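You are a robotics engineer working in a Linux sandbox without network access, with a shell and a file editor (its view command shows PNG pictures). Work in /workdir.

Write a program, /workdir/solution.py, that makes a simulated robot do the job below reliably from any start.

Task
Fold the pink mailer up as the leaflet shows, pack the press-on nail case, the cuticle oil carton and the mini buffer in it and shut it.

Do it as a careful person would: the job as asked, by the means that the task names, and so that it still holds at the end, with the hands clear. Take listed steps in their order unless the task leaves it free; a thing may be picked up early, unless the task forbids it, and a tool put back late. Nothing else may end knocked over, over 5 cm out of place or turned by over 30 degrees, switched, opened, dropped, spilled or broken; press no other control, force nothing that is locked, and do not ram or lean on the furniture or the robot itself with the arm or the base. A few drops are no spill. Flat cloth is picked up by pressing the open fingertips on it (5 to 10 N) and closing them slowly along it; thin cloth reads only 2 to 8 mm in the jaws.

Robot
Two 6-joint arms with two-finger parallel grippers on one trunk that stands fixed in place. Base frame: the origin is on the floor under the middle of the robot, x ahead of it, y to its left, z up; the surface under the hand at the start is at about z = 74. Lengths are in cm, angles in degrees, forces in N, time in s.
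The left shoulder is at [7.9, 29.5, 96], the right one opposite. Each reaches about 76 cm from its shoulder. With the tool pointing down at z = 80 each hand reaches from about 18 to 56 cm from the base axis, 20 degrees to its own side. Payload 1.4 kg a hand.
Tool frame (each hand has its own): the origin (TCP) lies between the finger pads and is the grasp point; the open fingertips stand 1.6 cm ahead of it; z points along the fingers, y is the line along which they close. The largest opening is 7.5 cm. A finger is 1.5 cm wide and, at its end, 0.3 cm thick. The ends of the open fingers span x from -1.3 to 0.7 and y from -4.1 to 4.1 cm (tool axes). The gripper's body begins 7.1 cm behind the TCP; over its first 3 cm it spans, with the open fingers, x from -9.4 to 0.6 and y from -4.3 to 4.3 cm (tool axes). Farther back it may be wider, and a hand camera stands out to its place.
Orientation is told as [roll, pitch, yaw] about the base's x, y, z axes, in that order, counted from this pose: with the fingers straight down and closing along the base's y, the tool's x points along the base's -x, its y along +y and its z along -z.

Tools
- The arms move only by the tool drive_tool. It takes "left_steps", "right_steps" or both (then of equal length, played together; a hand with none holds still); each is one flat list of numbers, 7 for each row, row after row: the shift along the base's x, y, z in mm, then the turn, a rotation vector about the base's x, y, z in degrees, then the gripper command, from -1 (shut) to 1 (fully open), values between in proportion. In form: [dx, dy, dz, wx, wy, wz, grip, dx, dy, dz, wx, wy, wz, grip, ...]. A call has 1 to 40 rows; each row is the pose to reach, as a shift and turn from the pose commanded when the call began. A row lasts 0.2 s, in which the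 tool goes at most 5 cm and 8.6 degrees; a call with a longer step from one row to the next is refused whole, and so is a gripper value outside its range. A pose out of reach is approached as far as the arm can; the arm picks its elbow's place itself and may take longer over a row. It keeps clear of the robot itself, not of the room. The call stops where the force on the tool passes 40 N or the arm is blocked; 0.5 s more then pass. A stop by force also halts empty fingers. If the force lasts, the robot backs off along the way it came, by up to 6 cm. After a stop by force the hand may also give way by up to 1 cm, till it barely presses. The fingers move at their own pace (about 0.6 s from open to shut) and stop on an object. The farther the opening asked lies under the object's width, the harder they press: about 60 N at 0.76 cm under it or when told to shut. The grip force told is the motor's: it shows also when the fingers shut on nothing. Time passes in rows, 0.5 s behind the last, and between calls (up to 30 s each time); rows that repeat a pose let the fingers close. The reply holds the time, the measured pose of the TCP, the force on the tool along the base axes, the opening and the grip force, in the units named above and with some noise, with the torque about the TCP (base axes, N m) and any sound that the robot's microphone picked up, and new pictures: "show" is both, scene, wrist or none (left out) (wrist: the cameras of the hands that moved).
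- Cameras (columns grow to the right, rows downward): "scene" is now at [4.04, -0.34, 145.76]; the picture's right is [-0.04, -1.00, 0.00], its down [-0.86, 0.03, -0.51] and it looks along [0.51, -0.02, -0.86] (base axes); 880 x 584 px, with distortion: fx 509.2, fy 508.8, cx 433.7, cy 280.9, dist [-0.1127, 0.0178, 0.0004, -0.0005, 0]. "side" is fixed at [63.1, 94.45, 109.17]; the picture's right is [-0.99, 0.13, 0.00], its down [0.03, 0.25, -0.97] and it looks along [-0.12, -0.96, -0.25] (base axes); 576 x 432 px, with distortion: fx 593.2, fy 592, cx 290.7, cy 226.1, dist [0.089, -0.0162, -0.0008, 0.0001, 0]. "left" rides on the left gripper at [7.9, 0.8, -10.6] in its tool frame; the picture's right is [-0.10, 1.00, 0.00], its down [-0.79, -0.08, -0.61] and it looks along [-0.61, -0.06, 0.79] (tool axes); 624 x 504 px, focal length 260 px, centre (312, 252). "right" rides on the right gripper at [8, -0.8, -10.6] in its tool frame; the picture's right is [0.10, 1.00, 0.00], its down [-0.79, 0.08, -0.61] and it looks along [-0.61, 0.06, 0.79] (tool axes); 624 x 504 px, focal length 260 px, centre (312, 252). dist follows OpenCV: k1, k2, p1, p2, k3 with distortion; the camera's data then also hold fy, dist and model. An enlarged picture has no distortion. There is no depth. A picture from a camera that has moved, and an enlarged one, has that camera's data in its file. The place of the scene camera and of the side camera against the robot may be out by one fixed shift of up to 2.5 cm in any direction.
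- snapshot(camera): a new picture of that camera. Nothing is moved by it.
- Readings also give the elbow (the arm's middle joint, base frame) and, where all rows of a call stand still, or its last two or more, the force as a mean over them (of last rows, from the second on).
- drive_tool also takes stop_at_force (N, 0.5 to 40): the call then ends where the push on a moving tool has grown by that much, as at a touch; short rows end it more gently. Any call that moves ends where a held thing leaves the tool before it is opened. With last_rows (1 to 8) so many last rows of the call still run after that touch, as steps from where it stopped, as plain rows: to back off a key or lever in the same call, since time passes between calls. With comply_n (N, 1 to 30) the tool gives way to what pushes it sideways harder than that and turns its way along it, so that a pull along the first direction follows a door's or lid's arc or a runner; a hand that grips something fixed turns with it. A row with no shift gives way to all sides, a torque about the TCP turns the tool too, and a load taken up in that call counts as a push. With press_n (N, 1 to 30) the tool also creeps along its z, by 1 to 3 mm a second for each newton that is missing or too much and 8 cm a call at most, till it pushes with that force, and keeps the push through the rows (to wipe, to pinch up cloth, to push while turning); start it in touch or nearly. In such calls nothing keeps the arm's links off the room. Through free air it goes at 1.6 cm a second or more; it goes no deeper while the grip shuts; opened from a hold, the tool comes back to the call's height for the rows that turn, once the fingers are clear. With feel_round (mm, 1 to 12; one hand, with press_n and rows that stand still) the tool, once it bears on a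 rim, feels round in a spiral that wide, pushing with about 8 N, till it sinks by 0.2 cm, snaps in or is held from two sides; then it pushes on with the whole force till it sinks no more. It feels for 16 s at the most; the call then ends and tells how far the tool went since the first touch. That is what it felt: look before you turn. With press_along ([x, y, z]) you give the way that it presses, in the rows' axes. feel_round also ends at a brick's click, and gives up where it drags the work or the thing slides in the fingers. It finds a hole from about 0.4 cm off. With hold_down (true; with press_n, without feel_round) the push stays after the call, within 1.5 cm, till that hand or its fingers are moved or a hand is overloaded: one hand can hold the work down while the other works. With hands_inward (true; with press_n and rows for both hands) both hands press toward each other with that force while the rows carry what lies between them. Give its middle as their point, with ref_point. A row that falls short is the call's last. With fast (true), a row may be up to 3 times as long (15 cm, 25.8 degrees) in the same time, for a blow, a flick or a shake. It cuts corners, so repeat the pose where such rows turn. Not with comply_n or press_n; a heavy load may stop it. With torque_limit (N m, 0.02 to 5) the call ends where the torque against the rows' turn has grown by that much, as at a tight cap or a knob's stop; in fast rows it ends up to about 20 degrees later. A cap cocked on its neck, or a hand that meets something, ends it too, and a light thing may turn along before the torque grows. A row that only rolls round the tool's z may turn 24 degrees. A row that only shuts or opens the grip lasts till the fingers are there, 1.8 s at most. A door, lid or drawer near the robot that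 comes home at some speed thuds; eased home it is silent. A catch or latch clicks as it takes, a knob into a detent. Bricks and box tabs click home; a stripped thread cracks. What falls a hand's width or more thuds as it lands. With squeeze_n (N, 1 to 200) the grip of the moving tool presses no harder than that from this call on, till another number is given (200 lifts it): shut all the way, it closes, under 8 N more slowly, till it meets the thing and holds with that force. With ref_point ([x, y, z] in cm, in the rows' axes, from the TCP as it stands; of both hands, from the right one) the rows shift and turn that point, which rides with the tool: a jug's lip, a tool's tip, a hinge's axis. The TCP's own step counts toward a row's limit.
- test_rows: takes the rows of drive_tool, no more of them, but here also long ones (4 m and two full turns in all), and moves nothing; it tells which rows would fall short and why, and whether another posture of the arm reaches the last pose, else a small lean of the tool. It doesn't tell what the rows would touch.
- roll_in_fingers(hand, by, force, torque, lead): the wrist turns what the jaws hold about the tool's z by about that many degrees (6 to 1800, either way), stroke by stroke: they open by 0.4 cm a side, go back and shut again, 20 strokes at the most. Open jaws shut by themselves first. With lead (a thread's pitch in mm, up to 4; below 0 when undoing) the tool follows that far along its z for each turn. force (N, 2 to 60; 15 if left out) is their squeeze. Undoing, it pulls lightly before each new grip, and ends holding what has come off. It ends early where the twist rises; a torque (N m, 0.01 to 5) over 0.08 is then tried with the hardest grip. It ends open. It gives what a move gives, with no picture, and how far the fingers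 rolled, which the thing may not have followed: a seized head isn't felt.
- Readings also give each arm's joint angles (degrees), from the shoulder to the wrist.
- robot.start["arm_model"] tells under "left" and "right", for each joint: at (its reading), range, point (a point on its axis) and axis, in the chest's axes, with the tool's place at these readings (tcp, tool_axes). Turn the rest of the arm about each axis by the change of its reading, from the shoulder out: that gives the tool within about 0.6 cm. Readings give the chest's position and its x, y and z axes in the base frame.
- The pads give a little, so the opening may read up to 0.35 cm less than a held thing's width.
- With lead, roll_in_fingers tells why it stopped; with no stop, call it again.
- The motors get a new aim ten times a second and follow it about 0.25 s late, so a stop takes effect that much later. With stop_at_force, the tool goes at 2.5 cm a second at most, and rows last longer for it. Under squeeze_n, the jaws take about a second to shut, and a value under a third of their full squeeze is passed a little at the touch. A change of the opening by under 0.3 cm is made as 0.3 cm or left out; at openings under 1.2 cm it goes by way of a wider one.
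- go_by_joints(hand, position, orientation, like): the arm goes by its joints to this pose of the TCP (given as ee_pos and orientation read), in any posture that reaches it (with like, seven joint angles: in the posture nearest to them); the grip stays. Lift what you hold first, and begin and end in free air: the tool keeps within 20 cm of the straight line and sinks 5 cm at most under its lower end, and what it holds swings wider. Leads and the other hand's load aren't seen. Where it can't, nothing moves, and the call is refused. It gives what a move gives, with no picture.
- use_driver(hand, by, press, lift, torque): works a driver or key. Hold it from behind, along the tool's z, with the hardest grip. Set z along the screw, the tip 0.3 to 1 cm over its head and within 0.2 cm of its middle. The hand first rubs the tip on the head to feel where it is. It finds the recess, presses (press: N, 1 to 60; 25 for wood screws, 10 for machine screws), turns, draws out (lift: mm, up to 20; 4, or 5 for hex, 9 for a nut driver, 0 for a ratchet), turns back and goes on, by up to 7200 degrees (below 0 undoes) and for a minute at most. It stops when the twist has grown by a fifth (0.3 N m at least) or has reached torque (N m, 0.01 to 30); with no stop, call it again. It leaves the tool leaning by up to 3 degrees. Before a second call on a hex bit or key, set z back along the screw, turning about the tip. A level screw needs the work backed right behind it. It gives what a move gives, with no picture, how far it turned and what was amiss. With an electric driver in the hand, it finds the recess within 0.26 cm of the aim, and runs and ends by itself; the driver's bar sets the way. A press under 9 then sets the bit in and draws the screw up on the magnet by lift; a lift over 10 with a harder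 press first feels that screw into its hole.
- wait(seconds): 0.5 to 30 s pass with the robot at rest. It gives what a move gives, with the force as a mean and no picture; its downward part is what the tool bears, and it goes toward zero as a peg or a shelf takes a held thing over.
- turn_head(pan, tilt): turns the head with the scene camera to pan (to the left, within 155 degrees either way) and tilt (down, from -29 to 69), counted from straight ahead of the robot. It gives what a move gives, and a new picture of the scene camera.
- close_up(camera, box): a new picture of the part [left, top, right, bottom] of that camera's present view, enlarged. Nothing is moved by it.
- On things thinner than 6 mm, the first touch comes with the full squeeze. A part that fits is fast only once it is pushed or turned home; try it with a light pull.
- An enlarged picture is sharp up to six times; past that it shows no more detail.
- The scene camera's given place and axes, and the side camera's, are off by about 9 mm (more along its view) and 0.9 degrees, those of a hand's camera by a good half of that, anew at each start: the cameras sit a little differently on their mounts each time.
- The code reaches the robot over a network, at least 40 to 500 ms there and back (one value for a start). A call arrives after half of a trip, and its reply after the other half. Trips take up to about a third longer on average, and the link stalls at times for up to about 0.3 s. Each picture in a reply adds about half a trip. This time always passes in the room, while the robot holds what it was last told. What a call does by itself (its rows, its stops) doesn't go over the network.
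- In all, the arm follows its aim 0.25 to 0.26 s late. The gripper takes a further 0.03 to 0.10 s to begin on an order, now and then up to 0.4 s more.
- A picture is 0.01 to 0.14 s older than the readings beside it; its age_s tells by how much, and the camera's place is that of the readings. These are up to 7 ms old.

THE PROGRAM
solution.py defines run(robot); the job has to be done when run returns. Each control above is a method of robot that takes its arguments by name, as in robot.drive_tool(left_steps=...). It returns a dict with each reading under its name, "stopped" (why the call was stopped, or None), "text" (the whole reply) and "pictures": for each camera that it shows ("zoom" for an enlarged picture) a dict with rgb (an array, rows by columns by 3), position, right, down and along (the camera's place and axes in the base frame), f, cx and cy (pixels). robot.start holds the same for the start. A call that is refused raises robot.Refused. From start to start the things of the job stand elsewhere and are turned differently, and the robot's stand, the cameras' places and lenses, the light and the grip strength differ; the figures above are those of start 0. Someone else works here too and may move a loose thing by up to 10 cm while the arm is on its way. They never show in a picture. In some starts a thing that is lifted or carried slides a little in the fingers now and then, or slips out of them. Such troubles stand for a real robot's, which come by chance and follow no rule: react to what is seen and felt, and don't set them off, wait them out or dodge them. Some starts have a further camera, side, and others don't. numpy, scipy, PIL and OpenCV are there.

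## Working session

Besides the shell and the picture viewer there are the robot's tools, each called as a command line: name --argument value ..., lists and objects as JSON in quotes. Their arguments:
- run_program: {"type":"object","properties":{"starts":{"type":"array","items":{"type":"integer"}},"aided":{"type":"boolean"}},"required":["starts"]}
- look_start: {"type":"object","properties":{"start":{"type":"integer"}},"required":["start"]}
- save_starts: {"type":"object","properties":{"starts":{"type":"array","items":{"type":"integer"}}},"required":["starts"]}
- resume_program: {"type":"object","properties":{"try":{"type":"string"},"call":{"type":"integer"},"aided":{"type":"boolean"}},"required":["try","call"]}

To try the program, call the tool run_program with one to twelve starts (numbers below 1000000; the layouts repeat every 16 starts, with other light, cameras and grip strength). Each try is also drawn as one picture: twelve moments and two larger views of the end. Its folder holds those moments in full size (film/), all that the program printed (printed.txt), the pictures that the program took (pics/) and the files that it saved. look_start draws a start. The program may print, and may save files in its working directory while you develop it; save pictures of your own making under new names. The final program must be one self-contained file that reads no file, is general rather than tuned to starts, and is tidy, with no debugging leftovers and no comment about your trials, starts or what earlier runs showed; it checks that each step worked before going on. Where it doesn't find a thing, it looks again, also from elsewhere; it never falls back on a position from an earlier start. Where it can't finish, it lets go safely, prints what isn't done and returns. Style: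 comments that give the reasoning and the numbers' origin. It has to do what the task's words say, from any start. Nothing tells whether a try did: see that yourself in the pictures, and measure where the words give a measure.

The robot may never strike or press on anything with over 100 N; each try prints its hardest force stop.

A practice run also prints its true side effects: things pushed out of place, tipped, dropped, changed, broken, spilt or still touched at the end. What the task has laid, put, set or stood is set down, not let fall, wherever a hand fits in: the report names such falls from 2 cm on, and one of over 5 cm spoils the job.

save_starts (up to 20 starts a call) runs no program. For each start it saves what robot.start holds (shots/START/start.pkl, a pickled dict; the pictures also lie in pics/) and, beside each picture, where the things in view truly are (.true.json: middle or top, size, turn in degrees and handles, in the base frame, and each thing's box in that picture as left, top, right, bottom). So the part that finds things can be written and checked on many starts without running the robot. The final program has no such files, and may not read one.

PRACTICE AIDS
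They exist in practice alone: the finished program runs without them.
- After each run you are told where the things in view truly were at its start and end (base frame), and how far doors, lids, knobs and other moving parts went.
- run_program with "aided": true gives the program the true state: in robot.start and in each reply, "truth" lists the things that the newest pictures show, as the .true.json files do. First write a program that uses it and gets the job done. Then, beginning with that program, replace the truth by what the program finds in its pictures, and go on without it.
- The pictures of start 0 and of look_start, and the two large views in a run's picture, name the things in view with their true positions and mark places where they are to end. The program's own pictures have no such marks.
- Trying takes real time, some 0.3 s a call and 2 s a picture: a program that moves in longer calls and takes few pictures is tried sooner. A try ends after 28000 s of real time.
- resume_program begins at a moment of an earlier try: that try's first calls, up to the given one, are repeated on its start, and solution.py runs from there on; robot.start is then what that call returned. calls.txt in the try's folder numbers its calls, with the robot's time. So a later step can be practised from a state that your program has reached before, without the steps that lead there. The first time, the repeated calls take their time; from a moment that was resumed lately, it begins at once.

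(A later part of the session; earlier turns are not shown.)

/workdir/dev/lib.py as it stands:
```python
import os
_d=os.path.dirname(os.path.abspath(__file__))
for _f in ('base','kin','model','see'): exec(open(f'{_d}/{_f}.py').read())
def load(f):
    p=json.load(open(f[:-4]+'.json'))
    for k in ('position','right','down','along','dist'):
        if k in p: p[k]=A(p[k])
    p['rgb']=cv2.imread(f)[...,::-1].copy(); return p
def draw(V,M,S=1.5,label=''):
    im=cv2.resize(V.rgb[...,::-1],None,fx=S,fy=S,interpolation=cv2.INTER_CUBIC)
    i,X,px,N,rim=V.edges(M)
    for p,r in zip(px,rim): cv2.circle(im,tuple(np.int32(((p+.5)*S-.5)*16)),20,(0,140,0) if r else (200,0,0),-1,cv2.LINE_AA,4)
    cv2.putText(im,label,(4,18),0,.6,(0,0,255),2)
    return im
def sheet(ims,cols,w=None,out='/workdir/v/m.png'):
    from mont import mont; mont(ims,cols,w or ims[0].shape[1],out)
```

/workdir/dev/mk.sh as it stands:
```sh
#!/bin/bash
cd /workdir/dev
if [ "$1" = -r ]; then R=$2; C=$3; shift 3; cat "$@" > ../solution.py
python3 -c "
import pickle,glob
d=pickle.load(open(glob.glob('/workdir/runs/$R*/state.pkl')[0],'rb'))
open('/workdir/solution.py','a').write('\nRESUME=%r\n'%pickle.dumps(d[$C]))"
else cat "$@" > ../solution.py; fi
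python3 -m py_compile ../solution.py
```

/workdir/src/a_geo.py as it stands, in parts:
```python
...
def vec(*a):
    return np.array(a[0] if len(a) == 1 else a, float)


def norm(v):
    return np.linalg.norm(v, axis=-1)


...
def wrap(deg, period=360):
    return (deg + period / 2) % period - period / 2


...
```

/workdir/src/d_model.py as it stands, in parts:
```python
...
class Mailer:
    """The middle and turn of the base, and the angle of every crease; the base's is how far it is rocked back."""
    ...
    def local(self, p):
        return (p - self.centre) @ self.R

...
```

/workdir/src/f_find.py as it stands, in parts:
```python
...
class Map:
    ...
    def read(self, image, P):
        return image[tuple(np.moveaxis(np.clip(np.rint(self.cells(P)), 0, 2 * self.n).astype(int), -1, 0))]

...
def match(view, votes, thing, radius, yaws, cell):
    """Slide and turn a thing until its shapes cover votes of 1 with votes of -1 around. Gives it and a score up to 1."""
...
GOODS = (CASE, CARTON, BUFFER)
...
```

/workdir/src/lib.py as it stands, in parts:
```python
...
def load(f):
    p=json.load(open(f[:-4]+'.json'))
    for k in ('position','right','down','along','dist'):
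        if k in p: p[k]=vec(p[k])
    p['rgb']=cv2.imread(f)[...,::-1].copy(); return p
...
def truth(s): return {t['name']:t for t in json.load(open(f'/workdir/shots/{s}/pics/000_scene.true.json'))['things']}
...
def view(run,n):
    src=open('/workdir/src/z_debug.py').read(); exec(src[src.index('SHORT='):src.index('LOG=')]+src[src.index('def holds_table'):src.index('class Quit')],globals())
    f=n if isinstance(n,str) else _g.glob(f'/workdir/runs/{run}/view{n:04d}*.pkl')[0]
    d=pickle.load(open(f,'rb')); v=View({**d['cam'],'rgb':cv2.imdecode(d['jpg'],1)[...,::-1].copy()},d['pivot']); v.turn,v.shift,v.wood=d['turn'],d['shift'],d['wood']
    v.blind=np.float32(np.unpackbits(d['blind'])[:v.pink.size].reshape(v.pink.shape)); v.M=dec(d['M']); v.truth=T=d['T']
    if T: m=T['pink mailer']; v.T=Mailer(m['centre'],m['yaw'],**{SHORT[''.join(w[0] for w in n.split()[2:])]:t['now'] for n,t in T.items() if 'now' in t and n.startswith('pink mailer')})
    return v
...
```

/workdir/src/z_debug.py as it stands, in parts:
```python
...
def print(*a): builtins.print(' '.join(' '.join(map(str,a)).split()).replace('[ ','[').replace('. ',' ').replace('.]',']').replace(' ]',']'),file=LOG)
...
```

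```bash
cd /workdir/src; sed -n '121,177p' ../runs/141_start103/log.txt | grep -v "look \|stock" | cut -c1-190; grep -n "wing\|'tuck'" d_model.py | head; grep -h "look_in" ../runs/14[01]_start*/log.txt | grep case | awk '{print $3,$4,$6,$7}' | tr '\n' ';'; echo; grep -h "look_in" ../runs/14[01]_start*/log.txt | grep carton | awk '{print $6,$7,$8}' | tr '\n' ';';echo; grep -h "look_in" ../runs/14[01]_start*/log.txt | grep buffer | awk '{print $6,$7,$8}' | tr '\n' ';'
```

```text
== 483 pack the press-on nail case (1809s, t=1032)
489 goods tray[-32.3 18 0]51 case[-36.9 21.5 0.4]51 true[-37.3 21.3 0.4]52 t0 carton[-31.4 17 0.4]51 true[-31.6 16.8 0.4]52 t0 buffer[-26.9 13.6 0.4]52 true[-27.2 13.4 0.4]52 t0
489 PLAN pick_and_put 1.5 l [0 16 -2.6 1.8 0] z[0.5 0.2 -0.8] x[-0.9 0.1 -0.5]
491 look_at True by0.4 [0.2 0.4 0.3][0 0 1]
493 look_at True by0.3 [-0.1 0.3 0.3][0 0 0]
496 feel -0.12
505 in_hand [0 -0.3 0]
511 PLAN look_in 2.5 r [0 0] z[0 0 -1] x[1 0 0]
514 look_in case[-3.1 1.6 0.3]-1 true[-3.2 1.6 0.3]0 t0 True
== 514 pack the cuticle oil carton (1869s, t=1094)
520 goods tray[-32.5 18.1 0]51 carton[-31.4 17.1 0.4]51 true[-31.6 17 0.4]52 t0 buffer[-27.1 13.7 0.4]53 true[-27.3 13.4 0.4]52 t0
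520 PLAN pick_and_put 1.9 r [-15.8 -16 -2 -2.9 0] z[0 -0.3 -1] x[-1 0 0]
523 look_at True by1.1 [0 -0.4 -0][0 0 0]
525 look_at True by0.3 [0.3 -0.6 -0][0 0 0]
528 feel -0.65
541 in_hand [-0.3 0.1 0]
549 PLAN look_in 2.5 r [0 0] z[0 0 -1] x[1 0 0]
552 look_in carton[-2.3 -2.3 0.3]-1 true[-2.2 -2.3 0.2]0 t0 True
== 552 pack the mini buffer (1949s, t=1173)
557 goods tray[-32.4 18.3 0]51 buffer[-27.2 13.9 0.4]52 true[-27.3 13.7 0.4]52 t0
557 PLAN pick_and_put 1.3 r [0 16 5.8 0.8 270] z[0.2 0.5 -0.8] x[0.1 -0.9 -0.5]
559 look_at True by0.4 [-0.4 0.1 0][0 0 1]
561 look_at True by0.4 [-0.8 0.3 0][0 0 1]
564 feel -0.55
>> 568 heard: thud / stopped in row 14 (right hand): the held thing left the tool; the commanded pose is now the measured one
Trying to pack the mini buffer: the right hand stopped: stopped in row 14 (right hand): the held thing left the tool; the commanded pose is now the measured one.
== 577 pack the mini buffer (1992s, t=1222)
581 goods tray[-32.4 18.3 0]51 buffer[-14.7 13.4 0.4]58 true[-14.7 13.6 0]58 t0
581 PLAN pick_and_put 1.9 r [14 16 5.8 0.8 270] z[0.2 0.5 -0.8] x[0.1 -0.9 -0.5]
583 look_at True by0.4 [-0.3 0.1 0][0 0 2]
585 look_at True by0.4 [0.1 -0.1 0][0 0 0]
588 feel -0.00
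594 in_hand [0 -0.8 0]
600 PLAN look_in 2.5 r [0 0] z[0 0 -1] x[1 -0 0]
602 look_in buffer[6.4 1 0.3]-88 true[6.5 1.1 0.3]-88 t0 True
== 602 set the wings square (2041s, t=1269)
602 SLIDE [36.3 -22.7 -80.4] [40 -9 -140] [6.5 -8.6] front
608 grip front 0.3
614 PLAN refold 0.5 r [8.7 19.3] z[-1 -0.2 -0.1] x[0.3 -0.9 -0.4] | l [4 -8.6] z[0 0 -1] x[1 -0 0]
619 grip front 0.22
625-630 follow wingR 136/138 [5 -2.4 4.3] {wingR=138 TILT 1}
15:    wing = [(8.73 + 5.27 * k, 12.4 + 5.0 * k ** 1.8) for k in np.linspace(0, 1, 6)] + [(14, 21.1), (8.73, 23)]
21:              'tuck': ('lid', (0, 23.6), (0, 1), tuck)}
24:                                              ('wing', 'lid', 8.73, wing), ('outer', 'base', 9.82, box(9.82, 16.12, -5.9, 5.9)),
case[-2.6 1.4 true[-2.6 1.2;case[-2.6 2.5 true[-2.7 1.6;case[-3 1.2 true[-3 1.9;case[-2.2 1.7 true[-2.2 1.6;case[-3.1 2.2 true[-3.1 1.4;case[-2.9 1.4 true[-2.9 1.3;case[-2.8 1.6 true[-2.7 1.5;case[-3.6 2.1 true[-3.6 1.3;case[-2.5 2.3 true[-2.5 2.1;case[-2.8 1.3 true[-2.8 1.3;case[-2.4 1.8 true[-2.4 1.7;case[-3.1 1.6 true[-3.2 1.6;case[-1.9 2 true[-1.8 2;case[-2.5 1.2 true[-2.5 1.8;case[-2.6 2.1 true[-2.6 1.3;case[-3.7 2.3 true[-3.7 1.5;case[-3.1 1.1 true[-3.2 1.8;case[-2.7 2.3 true[-2.7 2.2;case[-2.8 1.9 true[-2.8 1.7;case[-2.7 1.4 true[-2.8 1.5;case[-3 0.9 true[-3 1.7;
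true[-1.6 -2.7 0.2]0;true[-1.9 -2.9 0.2]1;true[-1.8 -2.4 0.2]-1;true[-2.1 -2.5 0.2]0;true[-2 -2.6 0.2]2;true[-1.9 -2.8 0.2]1;true[-2.3 -3 0.2]0;true[-2.3 -2.6 0.3]0;true[-1.2 -2.9 0.2]0;true[-2.1 -2.5 0.2]1;true[-2.3 -2.9 0.2]0;true[-2.2 -2.3 0.2]0;true[-2.4 -2.8 0.2]0;true[-1.9 -2.7 0.2]2;true[-1.8 -2.7 0.3]-1;true[-2.1 -3 0.2]1;true[-1.9 -2.8 0.2]1;true[-2.2 -2.6 0.2]0;true[-1.2 -2.4 0.2]1;true[-2 -3 0.2]-3;true[-2.5 -2.7 0.2]-2;
true[5.3 0.7 0.3]-90;true[5.6 0.5 0.3]89;true[5.5 1.2 0.3]-89;true[5.1 1.3 0.3]87;true[5.5 0.6 0.3]-90;true[5.7 0.6 0.3]88;true[5.6 1.1 0.3]88;true[5.1 0.8 0.3]88;true[5.5 0.2 0.3]-89;true[6.2 0.6 0.3]-88;true[5.4 0.5 0.3]-89;true[6.5 1.1 0.3]-88;true[6.1 -0.3 0.3]-89;true[5.4 0.7 0.3]88;true[5.6 0.6 0.3]89;true[5.1 0.2 0.3]-89;true[5.2 0.1 0.3]89;true[5.1 1.3 0.3]89;true[5.7 0.5 0.3]-90;true[5.5 0.9 0.3]88;true[5.4 0.8 0.3]-90;
```

```bash
cd /workdir/src; sed -n 13,16p d_model.py; cat > t7.py <<'E'
from lib import *
import glob
for run,n0 in (('141_start103',600),('141_start105',560)):
  last=''
  for f in sorted(glob.glob(f'/workdir/runs/{run}/view*.pkl')):
    if int(f[-9:-5])>n0:
        v=view(run,f); T=v.T
        s=' '.join(f"{g[-6:]}{T.local(vec(v.truth[g]['centre']))[:2].round(1)}{wrap(v.truth[g]['yaw']-T.yaw,180):.0f}" for g in GOODS)+' '+' '.join(f'{k}{T.angle[k]:.0f}' for k in ('wingR','wingL','lid','tuck'))+f' {T.pose}'
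        if s!=last: print(f[-9:-4],s)
        last=s
E
python3 t7.py | awk 'NR<=3 || /lid[0-9]/ || /0639|0651|0681/' | cut -c1-170; grep "truly\|wing\|tuck" ../runs/141_start103/printed.txt | cut -c1-300; ls ../runs/141_start103/film
```

```text
    tuck = [(-8.17, 23.6), (8.17, 23.6), (8.17, 27.3), (7.5, 28.65), (6.1, 29.3), (-6.1, 29.3), (-7.5, 28.65), (-8.17, 27.3)]
    ear = [(9.5, 6.1), (14.95, 6.1), (14.95, 10.3), (12.35, 11.75), (9.5, 11.75)]
    wing = [(8.73 + 5.27 * k, 12.4 + 5.0 * k ** 1.8) for k in np.linspace(0, 1, 6)] + [(14, 21.1), (8.73, 23)]
    inner = [(16.82, -5.6), (22.85, -5.3), (22.85, 5.3), (16.82, 5.6)]
0602r l case[-3.3  2.7]1 carton[-2.2 -2.3]0 buffer[6.5 1.1]-88 wingR84 wingL90 lid-65 tuck0 [ 36.1 -23.  -80. ]
0613h l case[-4.4  2. ]4 carton[-3.1 -2.9]4 buffer[6.4 1.3]-89 wingR84 wingL90 lid-67 tuck0 [  39.  -11. -140.]
0622r l case[-4.4  2. ]4 carton[-3.1 -2.9]4 buffer[6.4 1.2]-89 wingR84 wingL90 lid-67 tuck0 [  39.1  -11.2 -140. ]
0681r l case[-4.4  2.1]3 carton[-3.1 -2.8]4 buffer[6.4 1.1]-89 wingR89 wingL90 lid-53 tuck78 [  39.9  -10.2 -158. ]
0704h l case[-4.5  2.2]4 carton[-3.1 -2.8]4 buffer[6.4 1.2]-89 wingR89 wingL90 lid36 tuck147 [  39.6  -10.  -159. ]
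0720h l case[-4.6  2.2]4 carton[-3.2 -2.8]5 buffer[6.4 1.3]-89 wingR89 wingL90 lid35 tuck87 [  39.4   -8.6 -161. ]
0639h l case[-3.2  1.3]4 carton[-3.3 -3.7]7 buffer[6. 0.]89 wingR87 wingL92 lid-55 tuck137 [  39.4   -9.3 -161. ]
0651h l case[-3.2  1.4]4 carton[-3.4 -3.7]6 buffer[6.1 0. ]89 wingR87 wingL92 lid39 tuck144 [  39.4   -9.3 -160. ]
0666h l case[-3.3  1.6]4 carton[-3.2 -3.6]8 buffer[6.2 0.2]-90 wingR89 wingL91 lid91 tuck88 [  38.9   -9.  -160. ]
Not done: shut the lid, set the wings square, bend the tuck flap.
00_0s.png
01_76s.png
02_197s.png
03_407s.png
04_717s.png
05_942s.png
06_1168s.png
07_1289s.png
08_1532s.png
09_1626s.png
10_1720s.png
11_1757s.png
```

```bash
cd /workdir/src; ./tt2 141_start103 602 613; cat > t7.py <<'E'
from lib import *
import glob,re
def tr(f):
    T=pickle.load(open(f,'rb'))['T']; m=T['pink mailer']; M=Mailer(m['centre'],m['yaw']); return vec([[*M.local(vec(T[g]['centre']))[:2],wrap(T[g]['yaw']-m['yaw'],180)] for g in GOODS]),M.pose
for d in sorted(glob.glob('/workdir/runs/1[34][017]_start*')):
    L=open(d+'/log.txt').read(); li=re.findall(r'(\d+) look_in',L)
    if len(li)<3 or '130_' in d: continue
    fs=[f for f in sorted(glob.glob(d+'/view*.pkl')) if int(f[-9:-5])>=int(li[0])]; a,pa=tr(fs[0]); out=''
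    for f in fs[1:]:
        b,pb=tr(f); k=(np.abs(a[:,:2]).max(1)<9)&(norm((b-a)[:,:2])>.35)
        if k.any():
            n=int(f[-9:-5]); w=[l for l in L.splitlines() if re.match(r'\d+ (SLIDE|PLAN)',l) and int(l.split()[0])<n][-1].split()
            out+=f" |{n} {w[1] if w[1]=='SLIDE' else w[2]}{w[-3] if w[1]=='SLIDE' else ''} {(pb-pa).round() if w[1]=='SLIDE' else ''}"+''.join(f' {"CKB"[i]}{(b-a)[i,:2].round(1)}' for i in np.flatnonzero(k))
        a,pa=b,pb
    print(d[-3:],b[:,0].round(1),' '.join(out.split()))
E
python3 t7.py
```

```text
603 r [6.4 -5.9 8.8] [0.1 -0 0.1] [-0 -0 0] F[-1 5 -0] o4.51
605 r [6.5 -6.6 2.7] [0 0.7 0.2] [1 0 0] F[1 1 2] o4.51
606 r [6.5 -5.3 2.9] [0 0.1 0.1] [0 0 1] F[-0 -3 0] o4.51
607 r [6.4 -5.9 3] [0.1 0.2 0] [0 -0 0] F[-1 4 -3] o4.51
608 r [6.4 -6.1 3] [0.1 0.4 0] [0 -0 0] F[-1 4 -0] o0.3
609 r [-13.8 -3.3 2.9] [-0.9 0.7 0.1] [1 2 -0] p[0 0 -2] F[5 -5 2] o0.3
610 r [8.3 -5.3 2.7] [-0.8 -0.2 0.2] [-0 2 0] F[-1 -1 0] o3.0
611 r [7.4 -5.2 8.8] [-0 -0.3 0.1] [-0 -0 0] F[1 1 -4] o3.0
612 r [24.3 26.8 37.5] [-0 0.1 -0] [0 -0 0] F[-1 -1 -3] o7.51
t64 [-2.9 -1.4  5.7] |658 look_in C[-0. 1.2] K[1. 0.4] |702 look_in K[-1. -0.2] B[-0.6 0.6]
t66 [-3.2 -1.9  5.4] |592 look_in K[-0.9 -0.2]
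t68 [-3.5 -1.9  5.1] |642 look_in C[-0.3 1.2] K[-0.6 0.5] |681 look_in B[-1.3 -0.4]
t71 [-2.7 -1.3  5.4] |621 look_in C[0.1 0.8] K[-0.4 -0.3]
t72 [-1.7 -1.6  5.6] |570 look_in C[0.3 0.7] K[-0.6 0.1] |610 look_in B[-0.6 -0.6]
t73 [-2.8 -1.4  5.5] |632 look_in K[-0.6 -0.1]
t74 [-3.3 -2.1  5.5] |695 look_in C[-0. 0.8] K[-1.9 -0.3] |723 look_in B[-0.3 -0.6]
t75 [-2.5 -1.4  5.6] |661 look_in K[-0.1 -0.7] |705 look_in B[ 0.3 -1.3]
t76 [-3.7 -2.1  5.3] |655 look_in C[0.1 1. ] K[-1.2 -0.1] |683 look_in B[-0.1 -1.3]
t77 [-1.8 -1.7  5.8] |814 look_in B[-0.6 0.8] |869 SLIDE[4 [ -2. 8. -61.] B[0.7 0.1]
t79 [-2.  -1.7  5.5] |667 look_in C[0.1 0.3] K[-0.8 0.1] |695 look_in B[-0.3 0.2]
t80 [-2.5 -1.5  5.3] |586 look_in C[0. 1.5] K[0.5 0.8] |630 look_in B[-0.9 0.4]
t81 [-2.8 -2.3  5.7] |606 look_in C[0.1 0.8] K[-0.6 -0.3] |635 look_in B[-0.1 -0.8]
t83 [-3.1 -1.9  5.6] |555 look_in C[0.1 0.7] K[-0.5 0.1] |585 look_in B[-0.3 -0.8]
t84 [-2.4 -2.2  5.1] |604 look_in K[-0.7 0.5] |644 look_in B[-0.7 -0. ]
t85 [-3.  -2.1  5.7] |572 look_in C[0.1 1.1] K[-1.1 0.3] |599 look_in B[-0.5 -0.7]
t86 [-2.7 -2.4  5.7] |592 look_in C[0.2 0.7] K[-1.6 -0. ] |620 look_in K[-0.4 -0. ] B[ 0. -1.4]
t90 [-2.8 -2.5  5.8] |561 look_in K[-1.7 -0.2] |589 look_in B[-0. -0.7]
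t92 [-3.8 -2.5  5.2] |540 look_in C[-0.1 1.1] K[-1.2 -0.1] |567 look_in B[-1.1 -0.1] |670 tuck_in C[-0.1 0.4] B[0.2 0.3]
t93 [-2.8 -1.8  5.5] |550 look_in K[0.5 0.3] |578 look_in B[-0.2 -0.8]
t94 [-3.5 -2.6  6.5] |539 look_in C[-0.2 1.3] |566 look_in B[0.6 0.7] |577 SLIDE[6.5 [ 1. 11. -73.] K[-0.4 -0.3]
t95 [-2.8 -2.5  5.3] |615 look_in C[-0.1 0.5] K[-1.1 -0.1] |643 look_in B[-0.7 -0.1]
103 [-4.6 -3.2  6.4] |552 look_in C[-0.1 1.1] K[-0.4 0.3] |602 look_in B[0.9 0.1] |613 SLIDE[6.5 [ 3. 12. -60.] C[-1.2 -0.7] K[-0.8 -0.5]
105 [-3.3 -3.2  6.2] |562 look_in K[-1.6 -0.3] |589 look_in B[ 0.5 -0.4] |600 SLIDE[6.5 [ 1. 9. -79.] C[-1.5 -0.5] K[-1.1 -0.9] B[-0.2 0.3]
106 [-2.5 -2.2  5.2] |636 look_in C[0. 0.5] K[-0.8 0. ] |664 look_in B[ 0.1 -1. ]
107 [-2.4 -2.   5.7] |660 look_in C[0.2 1.2] K[-0.5 0.1] |689 look_in B[-0.3 -0.8]
108 [-3.6 -2.1  5.4] |542 look_in K[-0.8 0.2] |570 look_in B[-0.8 -1.1]
109 [-3.3 -1.9  5.1] |645 look_in C[0.1 0.5] |673 look_in B[-0.6 -0.5]
111 [-2.7 -2.2  5.4] |586 look_in K[-0.6 0. ] |614 look_in B[-0.7 0.6]
t96 [-3.3 -1.5  6. ] |559 look_in C[-0.1 0.9] K[0.4 0.4] |699 tuck_in C[-0.5 0.2]
t98 [-2.8 -2.   5.5] |567 look_in C[0.2 0.8] K[-0.9 -0.5]
t99 [-3.4 -2.9  5.4] |535 look_in C[0. 0.6] K[-1.4 0.1] |563 look_in B[-0.6 -0.7] |663 tuck_in C[-0.5 -0.1] K[-0.4 -0.4]
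```

```bash
cd /workdir/src; ls; wc -l *.py; cat mk.sh
```

```text
a_geo.py
b_arm.py
c_rig.py
d_model.py
dry.py
dry.txt
e1.py
e2.py
e_see.py
ev.py
f_find.py
fmap.py
g_plan.py
gd.py
h_ways.py
i_bench.py
j_fold.py
k_pack.py
l_job.py
lg
lib.py
mk.sh
ov
sub.py
sv.py
t.py
t2.py
t3.py
t4.py
t5.py
t6.py
t7.py
t8.py
t9.py
tr
trm.py
tt
tt2
x1.py
x2.py
x3.py
z_debug.py
   110 a_geo.py
   121 b_arm.py
   210 c_rig.py
   144 d_model.py
    52 dry.py
    19 e1.py
    23 e2.py
   242 e_see.py
    27 ev.py
   172 f_find.py
    17 fmap.py
   204 g_plan.py
    30 gd.py
   508 h_ways.py
   325 i_bench.py
   294 j_fold.py
   226 k_pack.py
   228 l_job.py
    71 lib.py
     4 sub.py
     6 sv.py
    10 t.py
    17 t2.py
    13 t3.py
    11 t4.py
     8 t5.py
    12 t6.py
    15 t7.py
    23 t8.py
    12 t9.py
    11 trm.py
    11 x1.py
    13 x2.py
     7 x3.py
   145 z_debug.py
  3341 total
#!/bin/bash
# mk.sh            final program;   mk.sh [-r RUN CALL] -d 'python settings' [extra files]   debug build
cd /workdir/src
R=; if [ "$1" = -r ]; then R=$2; C=$3; shift 3; fi
cat [a-p]_*.py > ../solution.py
if [ "$1" = -d ]; then cat z_debug.py >> ../solution.py; echo "$2" >> ../solution.py; shift 2; [ -n "$1" ] && cat "$@" >> ../solution.py; fi
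[ -n "$R" ] && python3 -c "
import pickle,glob
d=pickle.load(open(glob.glob('/workdir/runs/$R/state.pkl')[0],'rb'))
open('/workdir/solution.py','a').write('\nRESUME=%r\n'%d[$C])"
python3 -m py_compile ../solution.py
```

```bash
cd /workdir/src; cat i_bench.py
```

```text
# ---------------------------------------------------------------- keeping track

GAZES = ((-3, 60), (-25, 62), (22, 58), (-3, 45))  # pan and tilt; the first shows all that the hands can reach
TIPPED = 21  # with its lid leaning back, the mailer may also come to rest on its tuck flap, rocked back this far


class Eyes:
    """The head's camera tells where things are. A hand's camera tells where that hand is among them."""

    def __init__(self, robot):
        self.rig, self.space = Rig(robot), Space()
        self.hands = self.rig.hands
        self.mailer = self.tray_home = self.wood = self.gaze = self.head = None
        self.head_turn, self.head_shift = np.eye(3), np.zeros(3)
        self.woods = {name: [wood_colour(View(robot.start['pictures'][name]))] for name in HANDS}

    def balls(self, name, pad=0.0):
        hand = self.hands[name]
        X, r, _ = body(name, *hand.pose, hand.opening)
        return X, r + pad

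    def head_view(self, around=None, gaze=None):
        """The whole scene in a direction, or a close-up around some points."""
        if around is None:
            picture = self.rig.picture('scene') if gaze == self.gaze else self.rig.call('turn_head', pan=gaze[0], tilt=gaze[1])['pictures']['scene']
        else:
            px, size = project(self.head, around), self.head['rgb'].shape[1::-1]
            box = *np.clip(px.min(0) - 30, 0, np.subtract(size, 60)), *np.clip(px.max(0) + 30, 60, size)
            picture = self.rig.call('close_up', camera='scene', box=[int(a) for a in box])['pictures']['zoom']
        view = View(picture, None, [ball for name in HANDS for ball in zip(*self.balls(name, 1.0))])
        view.turn, view.shift = self.head_turn, self.head_shift
        plate = [(CHEST[1][0] + 0.3, y, CHEST[1][2]) for y in range(-45, 46, 5)] + [(0, y, CHEST[1][2]) for y in (45, -45)]
        cv2.fillPoly(view.blind, [np.int32(project(view.camera, vec(plate)))], 1)
        if around is None:
            self.gaze, self.head = gaze, view.camera
        return view

    def hand_view(self, name, load=()):
        hand, picture = self.hands[name], self.rig.picture(name)
        p, R = hand.raw
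        if hand.opening > 6 and len(hand.mounts) < 7:
            hand.mounts += [d for d in [mount_error(picture, p, R, hand.opening)] if d is not None]
        place, turn = picture['position'] + R @ np.median(hand.mounts or [np.zeros(3)], 0), hand.pose[1] @ R.T
        picture = {**picture, 'position': hand.pose[0] + turn @ (place - p), **{k: turn @ picture[k] for k in ('right', 'down', 'along')}}
        own = list(zip(*self.balls(name, 0.45)))[:len(BALLS) - 4]
        own += [(hand.pose[0] + hand.pose[1] @ point + UP, 1.8) for point in load]
        view = View(picture, hand.pose[0], own + list(zip(*self.balls(OTHER[name], 1.3))))
        self.woods[name].append(wood_colour(view))
        return view

    def wood_for(self, name):
        """Many of a hand's pictures show little of the table, so the colour is taken from the most wooden fifth of them."""
        return sorted(self.woods[name], key=lambda wood: 2 * wood[0] - wood[1])[len(self.woods[name]) // 5]

    def search(self, thing, view=None, likely=False):
        """Find a thing near a place, which is favoured if likely, or anywhere, turning the head if need be. Gives it and the view."""
        least, radius = (0.35, 9) if thing.name in GOODS else (0.3 if likely else 0.45, 13)
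        for gaze in GAZES:
            view = view or self.head_view(gaze=gaze)
            self.wood = self.wood or wood_colour(view)
            near, score = find(view, self.wood, thing, radius, 36)
            anywhere, best = (near, score) if score > least + 0.2 * (not likely) else find(view, self.wood, thing, 42, 180)
            if best > least:
                return near if likely and score + 0.1 > best else anywhere, view
            view = None
        raise Failed(f'the {thing.name} is not to be seen')

    def make_out(self, view, mailer, creases):
        """Fit the mailer closely. If it has another shape than was thought, the rough search may have put it wrong."""
        shapes = [with_angles(self.mailer, [(name, angle)]) for name, spread in creases.items() for angle in likely_angles(mailer, name, spread, 25)]
        found = [find(view, self.wood, state, 18, 48) for state in [mailer] + shapes]
        mailer = found[np.argmax([score + 0.04 * (k == 0) for k, (_, score) in enumerate(found)])][0]
        close, fits = self.head_view(mailer.rims()), []
        for base in (0, TIPPED):
            state = mailer if base == mailer.angle['base'] else find(view, self.wood, self.mailer.but(base=base), 18, 48)[0]
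            state = refine([close], fit(close, state, place=1, yaw=3, **doubts(state, 5, **creases))[0], 6, **creases)
            state, share = fit(close, state, place=0.3, yaw=1, reach=1, **doubts(state, 3))
            fits.append((agreement(close, state) - base / 3, share, state))
            if share > 0.8 or mailer.angle['back'] < 40:
                break
        _, share, mailer = max(fits, key=lambda result: result[0])
        if share < 0.55:
            raise Failed('the mailer does not look as it should')
        return mailer

    def take_stock(self, **creases):
        """Find mailer, tray and table afresh. The head's camera is put where, on average, it agrees with the hands."""
        fixes = np.vstack([hand.fixes for hand in self.hands.values()])
        offset = fixes.sum(0) / max(len(fixes), 1) * (1, 1, 0, 0, 0, 0)
        self.head_shift = self.head_shift - offset[:3]
        for hand in self.hands.values():
            hand.fixes, hand.shift = hand.fixes - offset, hand.shift - offset[:3]
        mailer, view = self.search(self.mailer or Mailer((45, -5), 0))
        if self.mailer is None:
            # The flat blank's size and shape tell the camera's height and tilt.
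            mailer = fit(view, mailer, turn=0.6, shift=1.5, place=9, yaw=9)[0]
            self.head_turn, self.head_shift = view.turn, view.shift
        else:
            mailer = self.make_out(view, mailer, creases)
        self.mailer, tray = mailer.settled(), self.space.things.get(TRAY)
        if not tray or self.hidden(self.mailer) < 0.25:
            # Against the grey floor the tray's outline may fit nearly as well crosswise.
            self.space.things[TRAY] = tray = self.search(tray or Thing(TRAY, vec(55, 5, TABLE), 0), view, bool(tray))[0]
        self.space.table, home = self.space.table or Table(view, self.wood, mailer, tray), self.tray_home or tray
        self.space.table.map.middle -= offset[:3]
        self.tray_home = home.moved(home.centre - offset[:3], home.yaw)

    def hidden(self, mailer):
        """The share of the tray that the mailer hides from the head."""
        return (card_depth(mailer, self.head['position'], self.space.things[TRAY].underside()) < 1).mean()

    def register(self, name, view, **creases):
        """Fit a hand's view to the mailer. If that takes more than a hand is ever off, the mailer has been moved."""
        def guesses():
            yield np.eye(3), ZERO, 1
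            seen = find(view, self.wood_for(name), self.mailer, 6, 12)[0]
            turn = rot(UP, self.mailer.yaw - seen.yaw)
            yield turn, self.mailer.centre - view.pivot - turn @ (seen.centre - view.pivot), 1
            for shift in (ZERO, *1.5 * arm_plane(np.arange(0, 360, 90))[0]):
                yield np.eye(3), shift, 1.4
        fits, hand = [], self.hands[name]
        for view.turn, view.shift, doubt in guesses():
            mailer, found = fit(view, self.mailer, turn=2.5 * doubt, shift=0.7 * doubt, reach=2.5 * doubt, **doubts(self.mailer, 2.5, **creases))
            fits.append((agreement(view, mailer), found, mailer, view.turn, view.shift))
            view.turn, view.shift = np.eye(3), ZERO
            if found > (0.8 if len(hand.fixes) else 0.9):
                break
        _, found, mailer, view.turn, view.shift = max(fits, key=lambda result: result[0])
        off = norm(view.shift + [hand.shift, hand.pose[0] - hand.raw[0]]).min()
        if found < 0.5 or off > (3.5 if len(hand.fixes) > 4 else 5.5):
            raise Failed(f'the {name} hand does not see the mailer where it was')
        return mailer

    def put_right(self, name, view):
        self.hands[name].put_right(view.shift, view.turn)
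        self.space.bias[name] = self.hands[name].bias

    def look(self, name, **creases):
        """Put a hand's pose right by what its camera shows of the mailer, and the creases that it is to work on."""
        view = self.hand_view(name, self.space.loads.get(name, ()))
        self.mailer = self.register(name, view, **creases).settled()
        self.put_right(name, view)
        return view

    def measure(self, name, **creases):
        """See with two cameras what has become of the creases that a hand has worked on."""
        head, view = self.head_view(self.mailer.rims()), self.hand_view(name)
        mailer, found = fit(head, self.mailer, place=0.7, yaw=2.5, **creases)
        if found < 0.8 and self.held:
            # The work may have turned the mailer round the hand that holds it.
            pivot = self.hands[self.held.hand].pose[0]
            turned = [self.mailer.moved(pivot + rot(UP, by) @ (self.mailer.centre - pivot), self.mailer.yaw + by) for by in (-13, -6, 6, 13)]
            fits = [(mailer, found)] + [fit(head, state, place=0.7, yaw=2.5, **creases) for state in turned]
            mailer, found = fits[np.argmax([agreement(head, state) - 3 * (k > 0) for k, (state, _) in enumerate(fits)])]
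        if found > 0.6:
            self.mailer = self.mailer.moved(mailer.centre, mailer.yaw)
        mailer = refine([head, view], self.register(name, view, **creases), 2.5, **creases)
        self.mailer = fit(view, mailer, turn=1, shift=0.3, reach=1, **doubts(mailer, 2.5))[0].settled()
        self.put_right(name, view)


class Bench(Eyes):
    """Both hands at the mailer: getting about, holding it, and sliding it to where they can work on it."""

    held = None

    def travel(self, name, p, R, jaws=None):
        """Go to a pose through free air. With no jaws given, the grip stays as it is."""
        hand = self.hands[name]
        if norm(p - hand.aim[0]) > 15 or norm(rotvec(R @ hand.aim[1].T)) > 45:
            hand.forget_posture()
        slim = None if jaws is None else min(jaws, hand.jaws)
        for _ in range(2):
            poses, room = self.space.route(name, hand.aim, (p, R), hand.opening if slim is None else slim, self.mailer, self.balls(OTHER[name]))
            if room > -0.3:
                self.rig.move(name, [Step(*pose, slim) for pose in poses] + [Step(jaws=jaws)], stride=3.5)
                hand.check_aim()
                return
            if not self.held or self.held.hand == name:
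                self.park(OTHER[name])
        raise Cramped(f'the {name} hand found no free way')

    def park(self, name):
        hand = self.hands[name]
        if norm(hand.aim[0] - PARKED[name][0]) > 6:
            if self.mailer:
                poses, _ = self.space.route(name, hand.aim, PARKED[name], hand.jaws, self.mailer, self.balls(OTHER[name]))
            else:
                poses = zip(*fk(name, np.linspace(hand.joints, ik(name, *PARKED[name])[0], 12)))
            self.rig.move(name, [Step(*pose) for pose in poses] + [Step(jaws=WIDE)], stride=3.5, squeeze_n=200)
            hand.check_aim()

    def clear_view(self):
        self.let_go()
        for name in sorted(HANDS, key=lambda name: -self.hands[name].pose[0][2]):
            self.park(name)

    def survey(self, **creases):
        """Look at everything with the hands out of the way. A mailer that has rocked back is set on its base again."""
        self.clear_view()
        self.take_stock(**creases)
        if self.mailer.angle['base']:
            self.hold(self.plan([RIGHTING], []))
            self.mailer = self.mailer.but(base=0)
            self.clear_view()
            self.take_stock(**creases)

    def approach(self, plan):
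        """Bring a hand to the first step of a plan. Its jaws stay open until its camera's mount is known."""
        step = plan.steps(self.mailer)[0]
        self.travel(plan.hand, step.p, step.R, WIDE if len(self.hands[plan.hand].mounts) < 3 else step.jaws)

    def touch_down(self, name, over, pressing):
        """Meet a surface at 2 cm a second, for a faster touch is a blow, and then press."""
        self.rig.move(name, [over])
        self.rig.move(name, [pressing._replace(push=-6 * UP)], stride=0.4)
        # If it has met the surface early, the stiff arm would press far too hard.
        hand = self.hands[name]
        p, R = hand.pose
        hand.shift = hand.shift + np.clip((hand.aim[0] - p) @ R[:, 2], 0, 1) * R[:, 2]
        self.rig.move(name, [pressing], stride=0.8)

    def feel(self, name, level, most):
        """A fingertip that presses on something tells its own height better than the camera does."""
        hand = self.hands[name]
        p, R = hand.pose
        error = level - (p + fingertip(R, hand.opening, -UP) - corner_drop(R))[2]
        hand.shift = hand.shift + np.clip(error, -most, most) * UP
        return error

    def grip(self, plan, name):
        """Close on a panel. Gives the rest of the plan's steps for the spot and the turn at which the jaws did close."""
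        rig, hand, steps = self.rig, self.hands[plan.hand], plan.steps(self.mailer)
        rig.move(hand.name, steps[:2], stride=1.5)
        rig.settle(hand.name, steps[1])
        rig.go(hand.name, jaws=0)
        (p, R), (Q, t) = hand.pose, steps[2].mailer.frame(name)
        if norm(p - steps[1].p) > 2 or hand.opening < CARD / 3:
            raise Failed('the jaws did not get over the card')
        return list(plan.way.steps(self.mailer, Q.T @ R, ((p + TIP * R[:, 2] - t) @ Q)[:2]))[2:]

    def hold(self, plan, look=True):
        self.approach(plan)
        if not plan.way.pinched:
            if look:
                self.look(plan.hand)
            steps = plan.steps(self.mailer)
            self.touch_down(plan.hand, *steps[1:3])
            self.rig.move(plan.hand, steps[3:], stride=1.5)
        else:
            self.look(plan.hand, **{plan.way.pinched: 4})
            steps = self.grip(plan, plan.way.pinched)
            self.rig.move(plan.hand, steps[1:], stride=1.0)
        self.held, self.mailer = plan, steps[-1].mailer

    def lean_back(self, angle):
        """The hand that holds a back ear turns the back wall to an angle."""
        hand, by = self.hands[self.held.hand], angle - self.mailer.angle['back']
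        (p, R), Q, pivot = hand.aim, rot(self.mailer.u, by), self.mailer.crease('back')[0]
        self.rig.go(hand.name, pivot + Q @ (p - pivot), Q @ R, push=hand.push, stride=1)
        self.mailer = self.mailer.but(back=angle)

    def let_go(self):
        if self.held:
            if self.held.way is AT_EAR and not self.mailer.stands('L'):
                self.lean_back(64)  # where it would spring to
            name, pinched, self.held = self.held.hand, self.held.way.pinched, None
            p, R = self.hands[name].pose
            if pinched:
                self.rig.move(name, [Step(p, R), Step(jaws=3)], rest=3)
                self.rig.go(name, p - 6 * R[:, 2])
            else:
                self.rig.move(name, [Step(p + 0.5 * UP, R), Step(p + 4 * UP)])

    def back_off(self):
        """Whatever the hands were about: ease the push, open the jaws, and draw the fingers out along their length."""
        holder, self.held, self.space.loads = self.held and self.held.hand, None, {}
        for name in sorted(HANDS, key=lambda name: name == holder):
            hand = self.hands[name]
            if self.mailer and hand.pose[0][2] < TABLE + 26:
                # Bent card springs back and takes the soft hand along, so the aim follows it twice.
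                for step in (lambda p, R: Step(), Step, Step, lambda p, R: Step(jaws=WIDE if p[2] > TABLE + 9 else max(hand.opening + 1, 3), push=hand.push),
                             lambda p, R: Step(p - 7 * R[:, 2]), lambda p, R: Step(p + max(3, TABLE + 16 - p[2]) * UP)):
                    with suppress(Failed):
                        self.rig.move(name, [step(*hand.pose)], stride=1.2, rest=2)
            # A free hand is where it was told to be. If that is far from its aim, count of the commands has been lost.
            if norm(hand.pose[0] - hand.aim[0]) > 3:
                hand.resume()

    def plan(self, ways, holds):
        plan = choose(self.space, self.mailer, ways, holds, self.held)
        if not plan or plan.room < 0:
            raise Cramped('the hands have no room')
        return plan

    def prepare(self, ways, holds):
        """Choose how to do a piece of work, hold the mailer for it, and bring the working hand over its start."""
        plan = self.plan(ways, holds)
        old, new = self.held, plan.hold
        if not (old and new and (old.way, old.i, old.hand) == (new.way, new.i, new.hand)):
            self.let_go()
            self.park(plan.hand if new else OTHER[plan.hand])
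            if new:
                self.hold(new)
        self.approach(plan)
        return plan

    def slide_to(self, goal):
        for near in (0.8, 2, 3):
            if apart(goal.pose, self.mailer.pose) > near:
                plan = plan_slide(self.space, self.mailer, goal)
                self.let_go()
                self.park(OTHER[plan.hand])
                self.hold(plan)
                self.survey()

    def stand(self, home, works, inertia=0.5):
        """Slide the mailer to a place near home where the hands have room for these works, unless it is at one."""
        for inertia in (inertia, 1.2):
            goal = best_stand(self.space, self.mailer, home, works, inertia)[1]
            if goal is self.mailer:
                return
            self.slide_to(goal)
```

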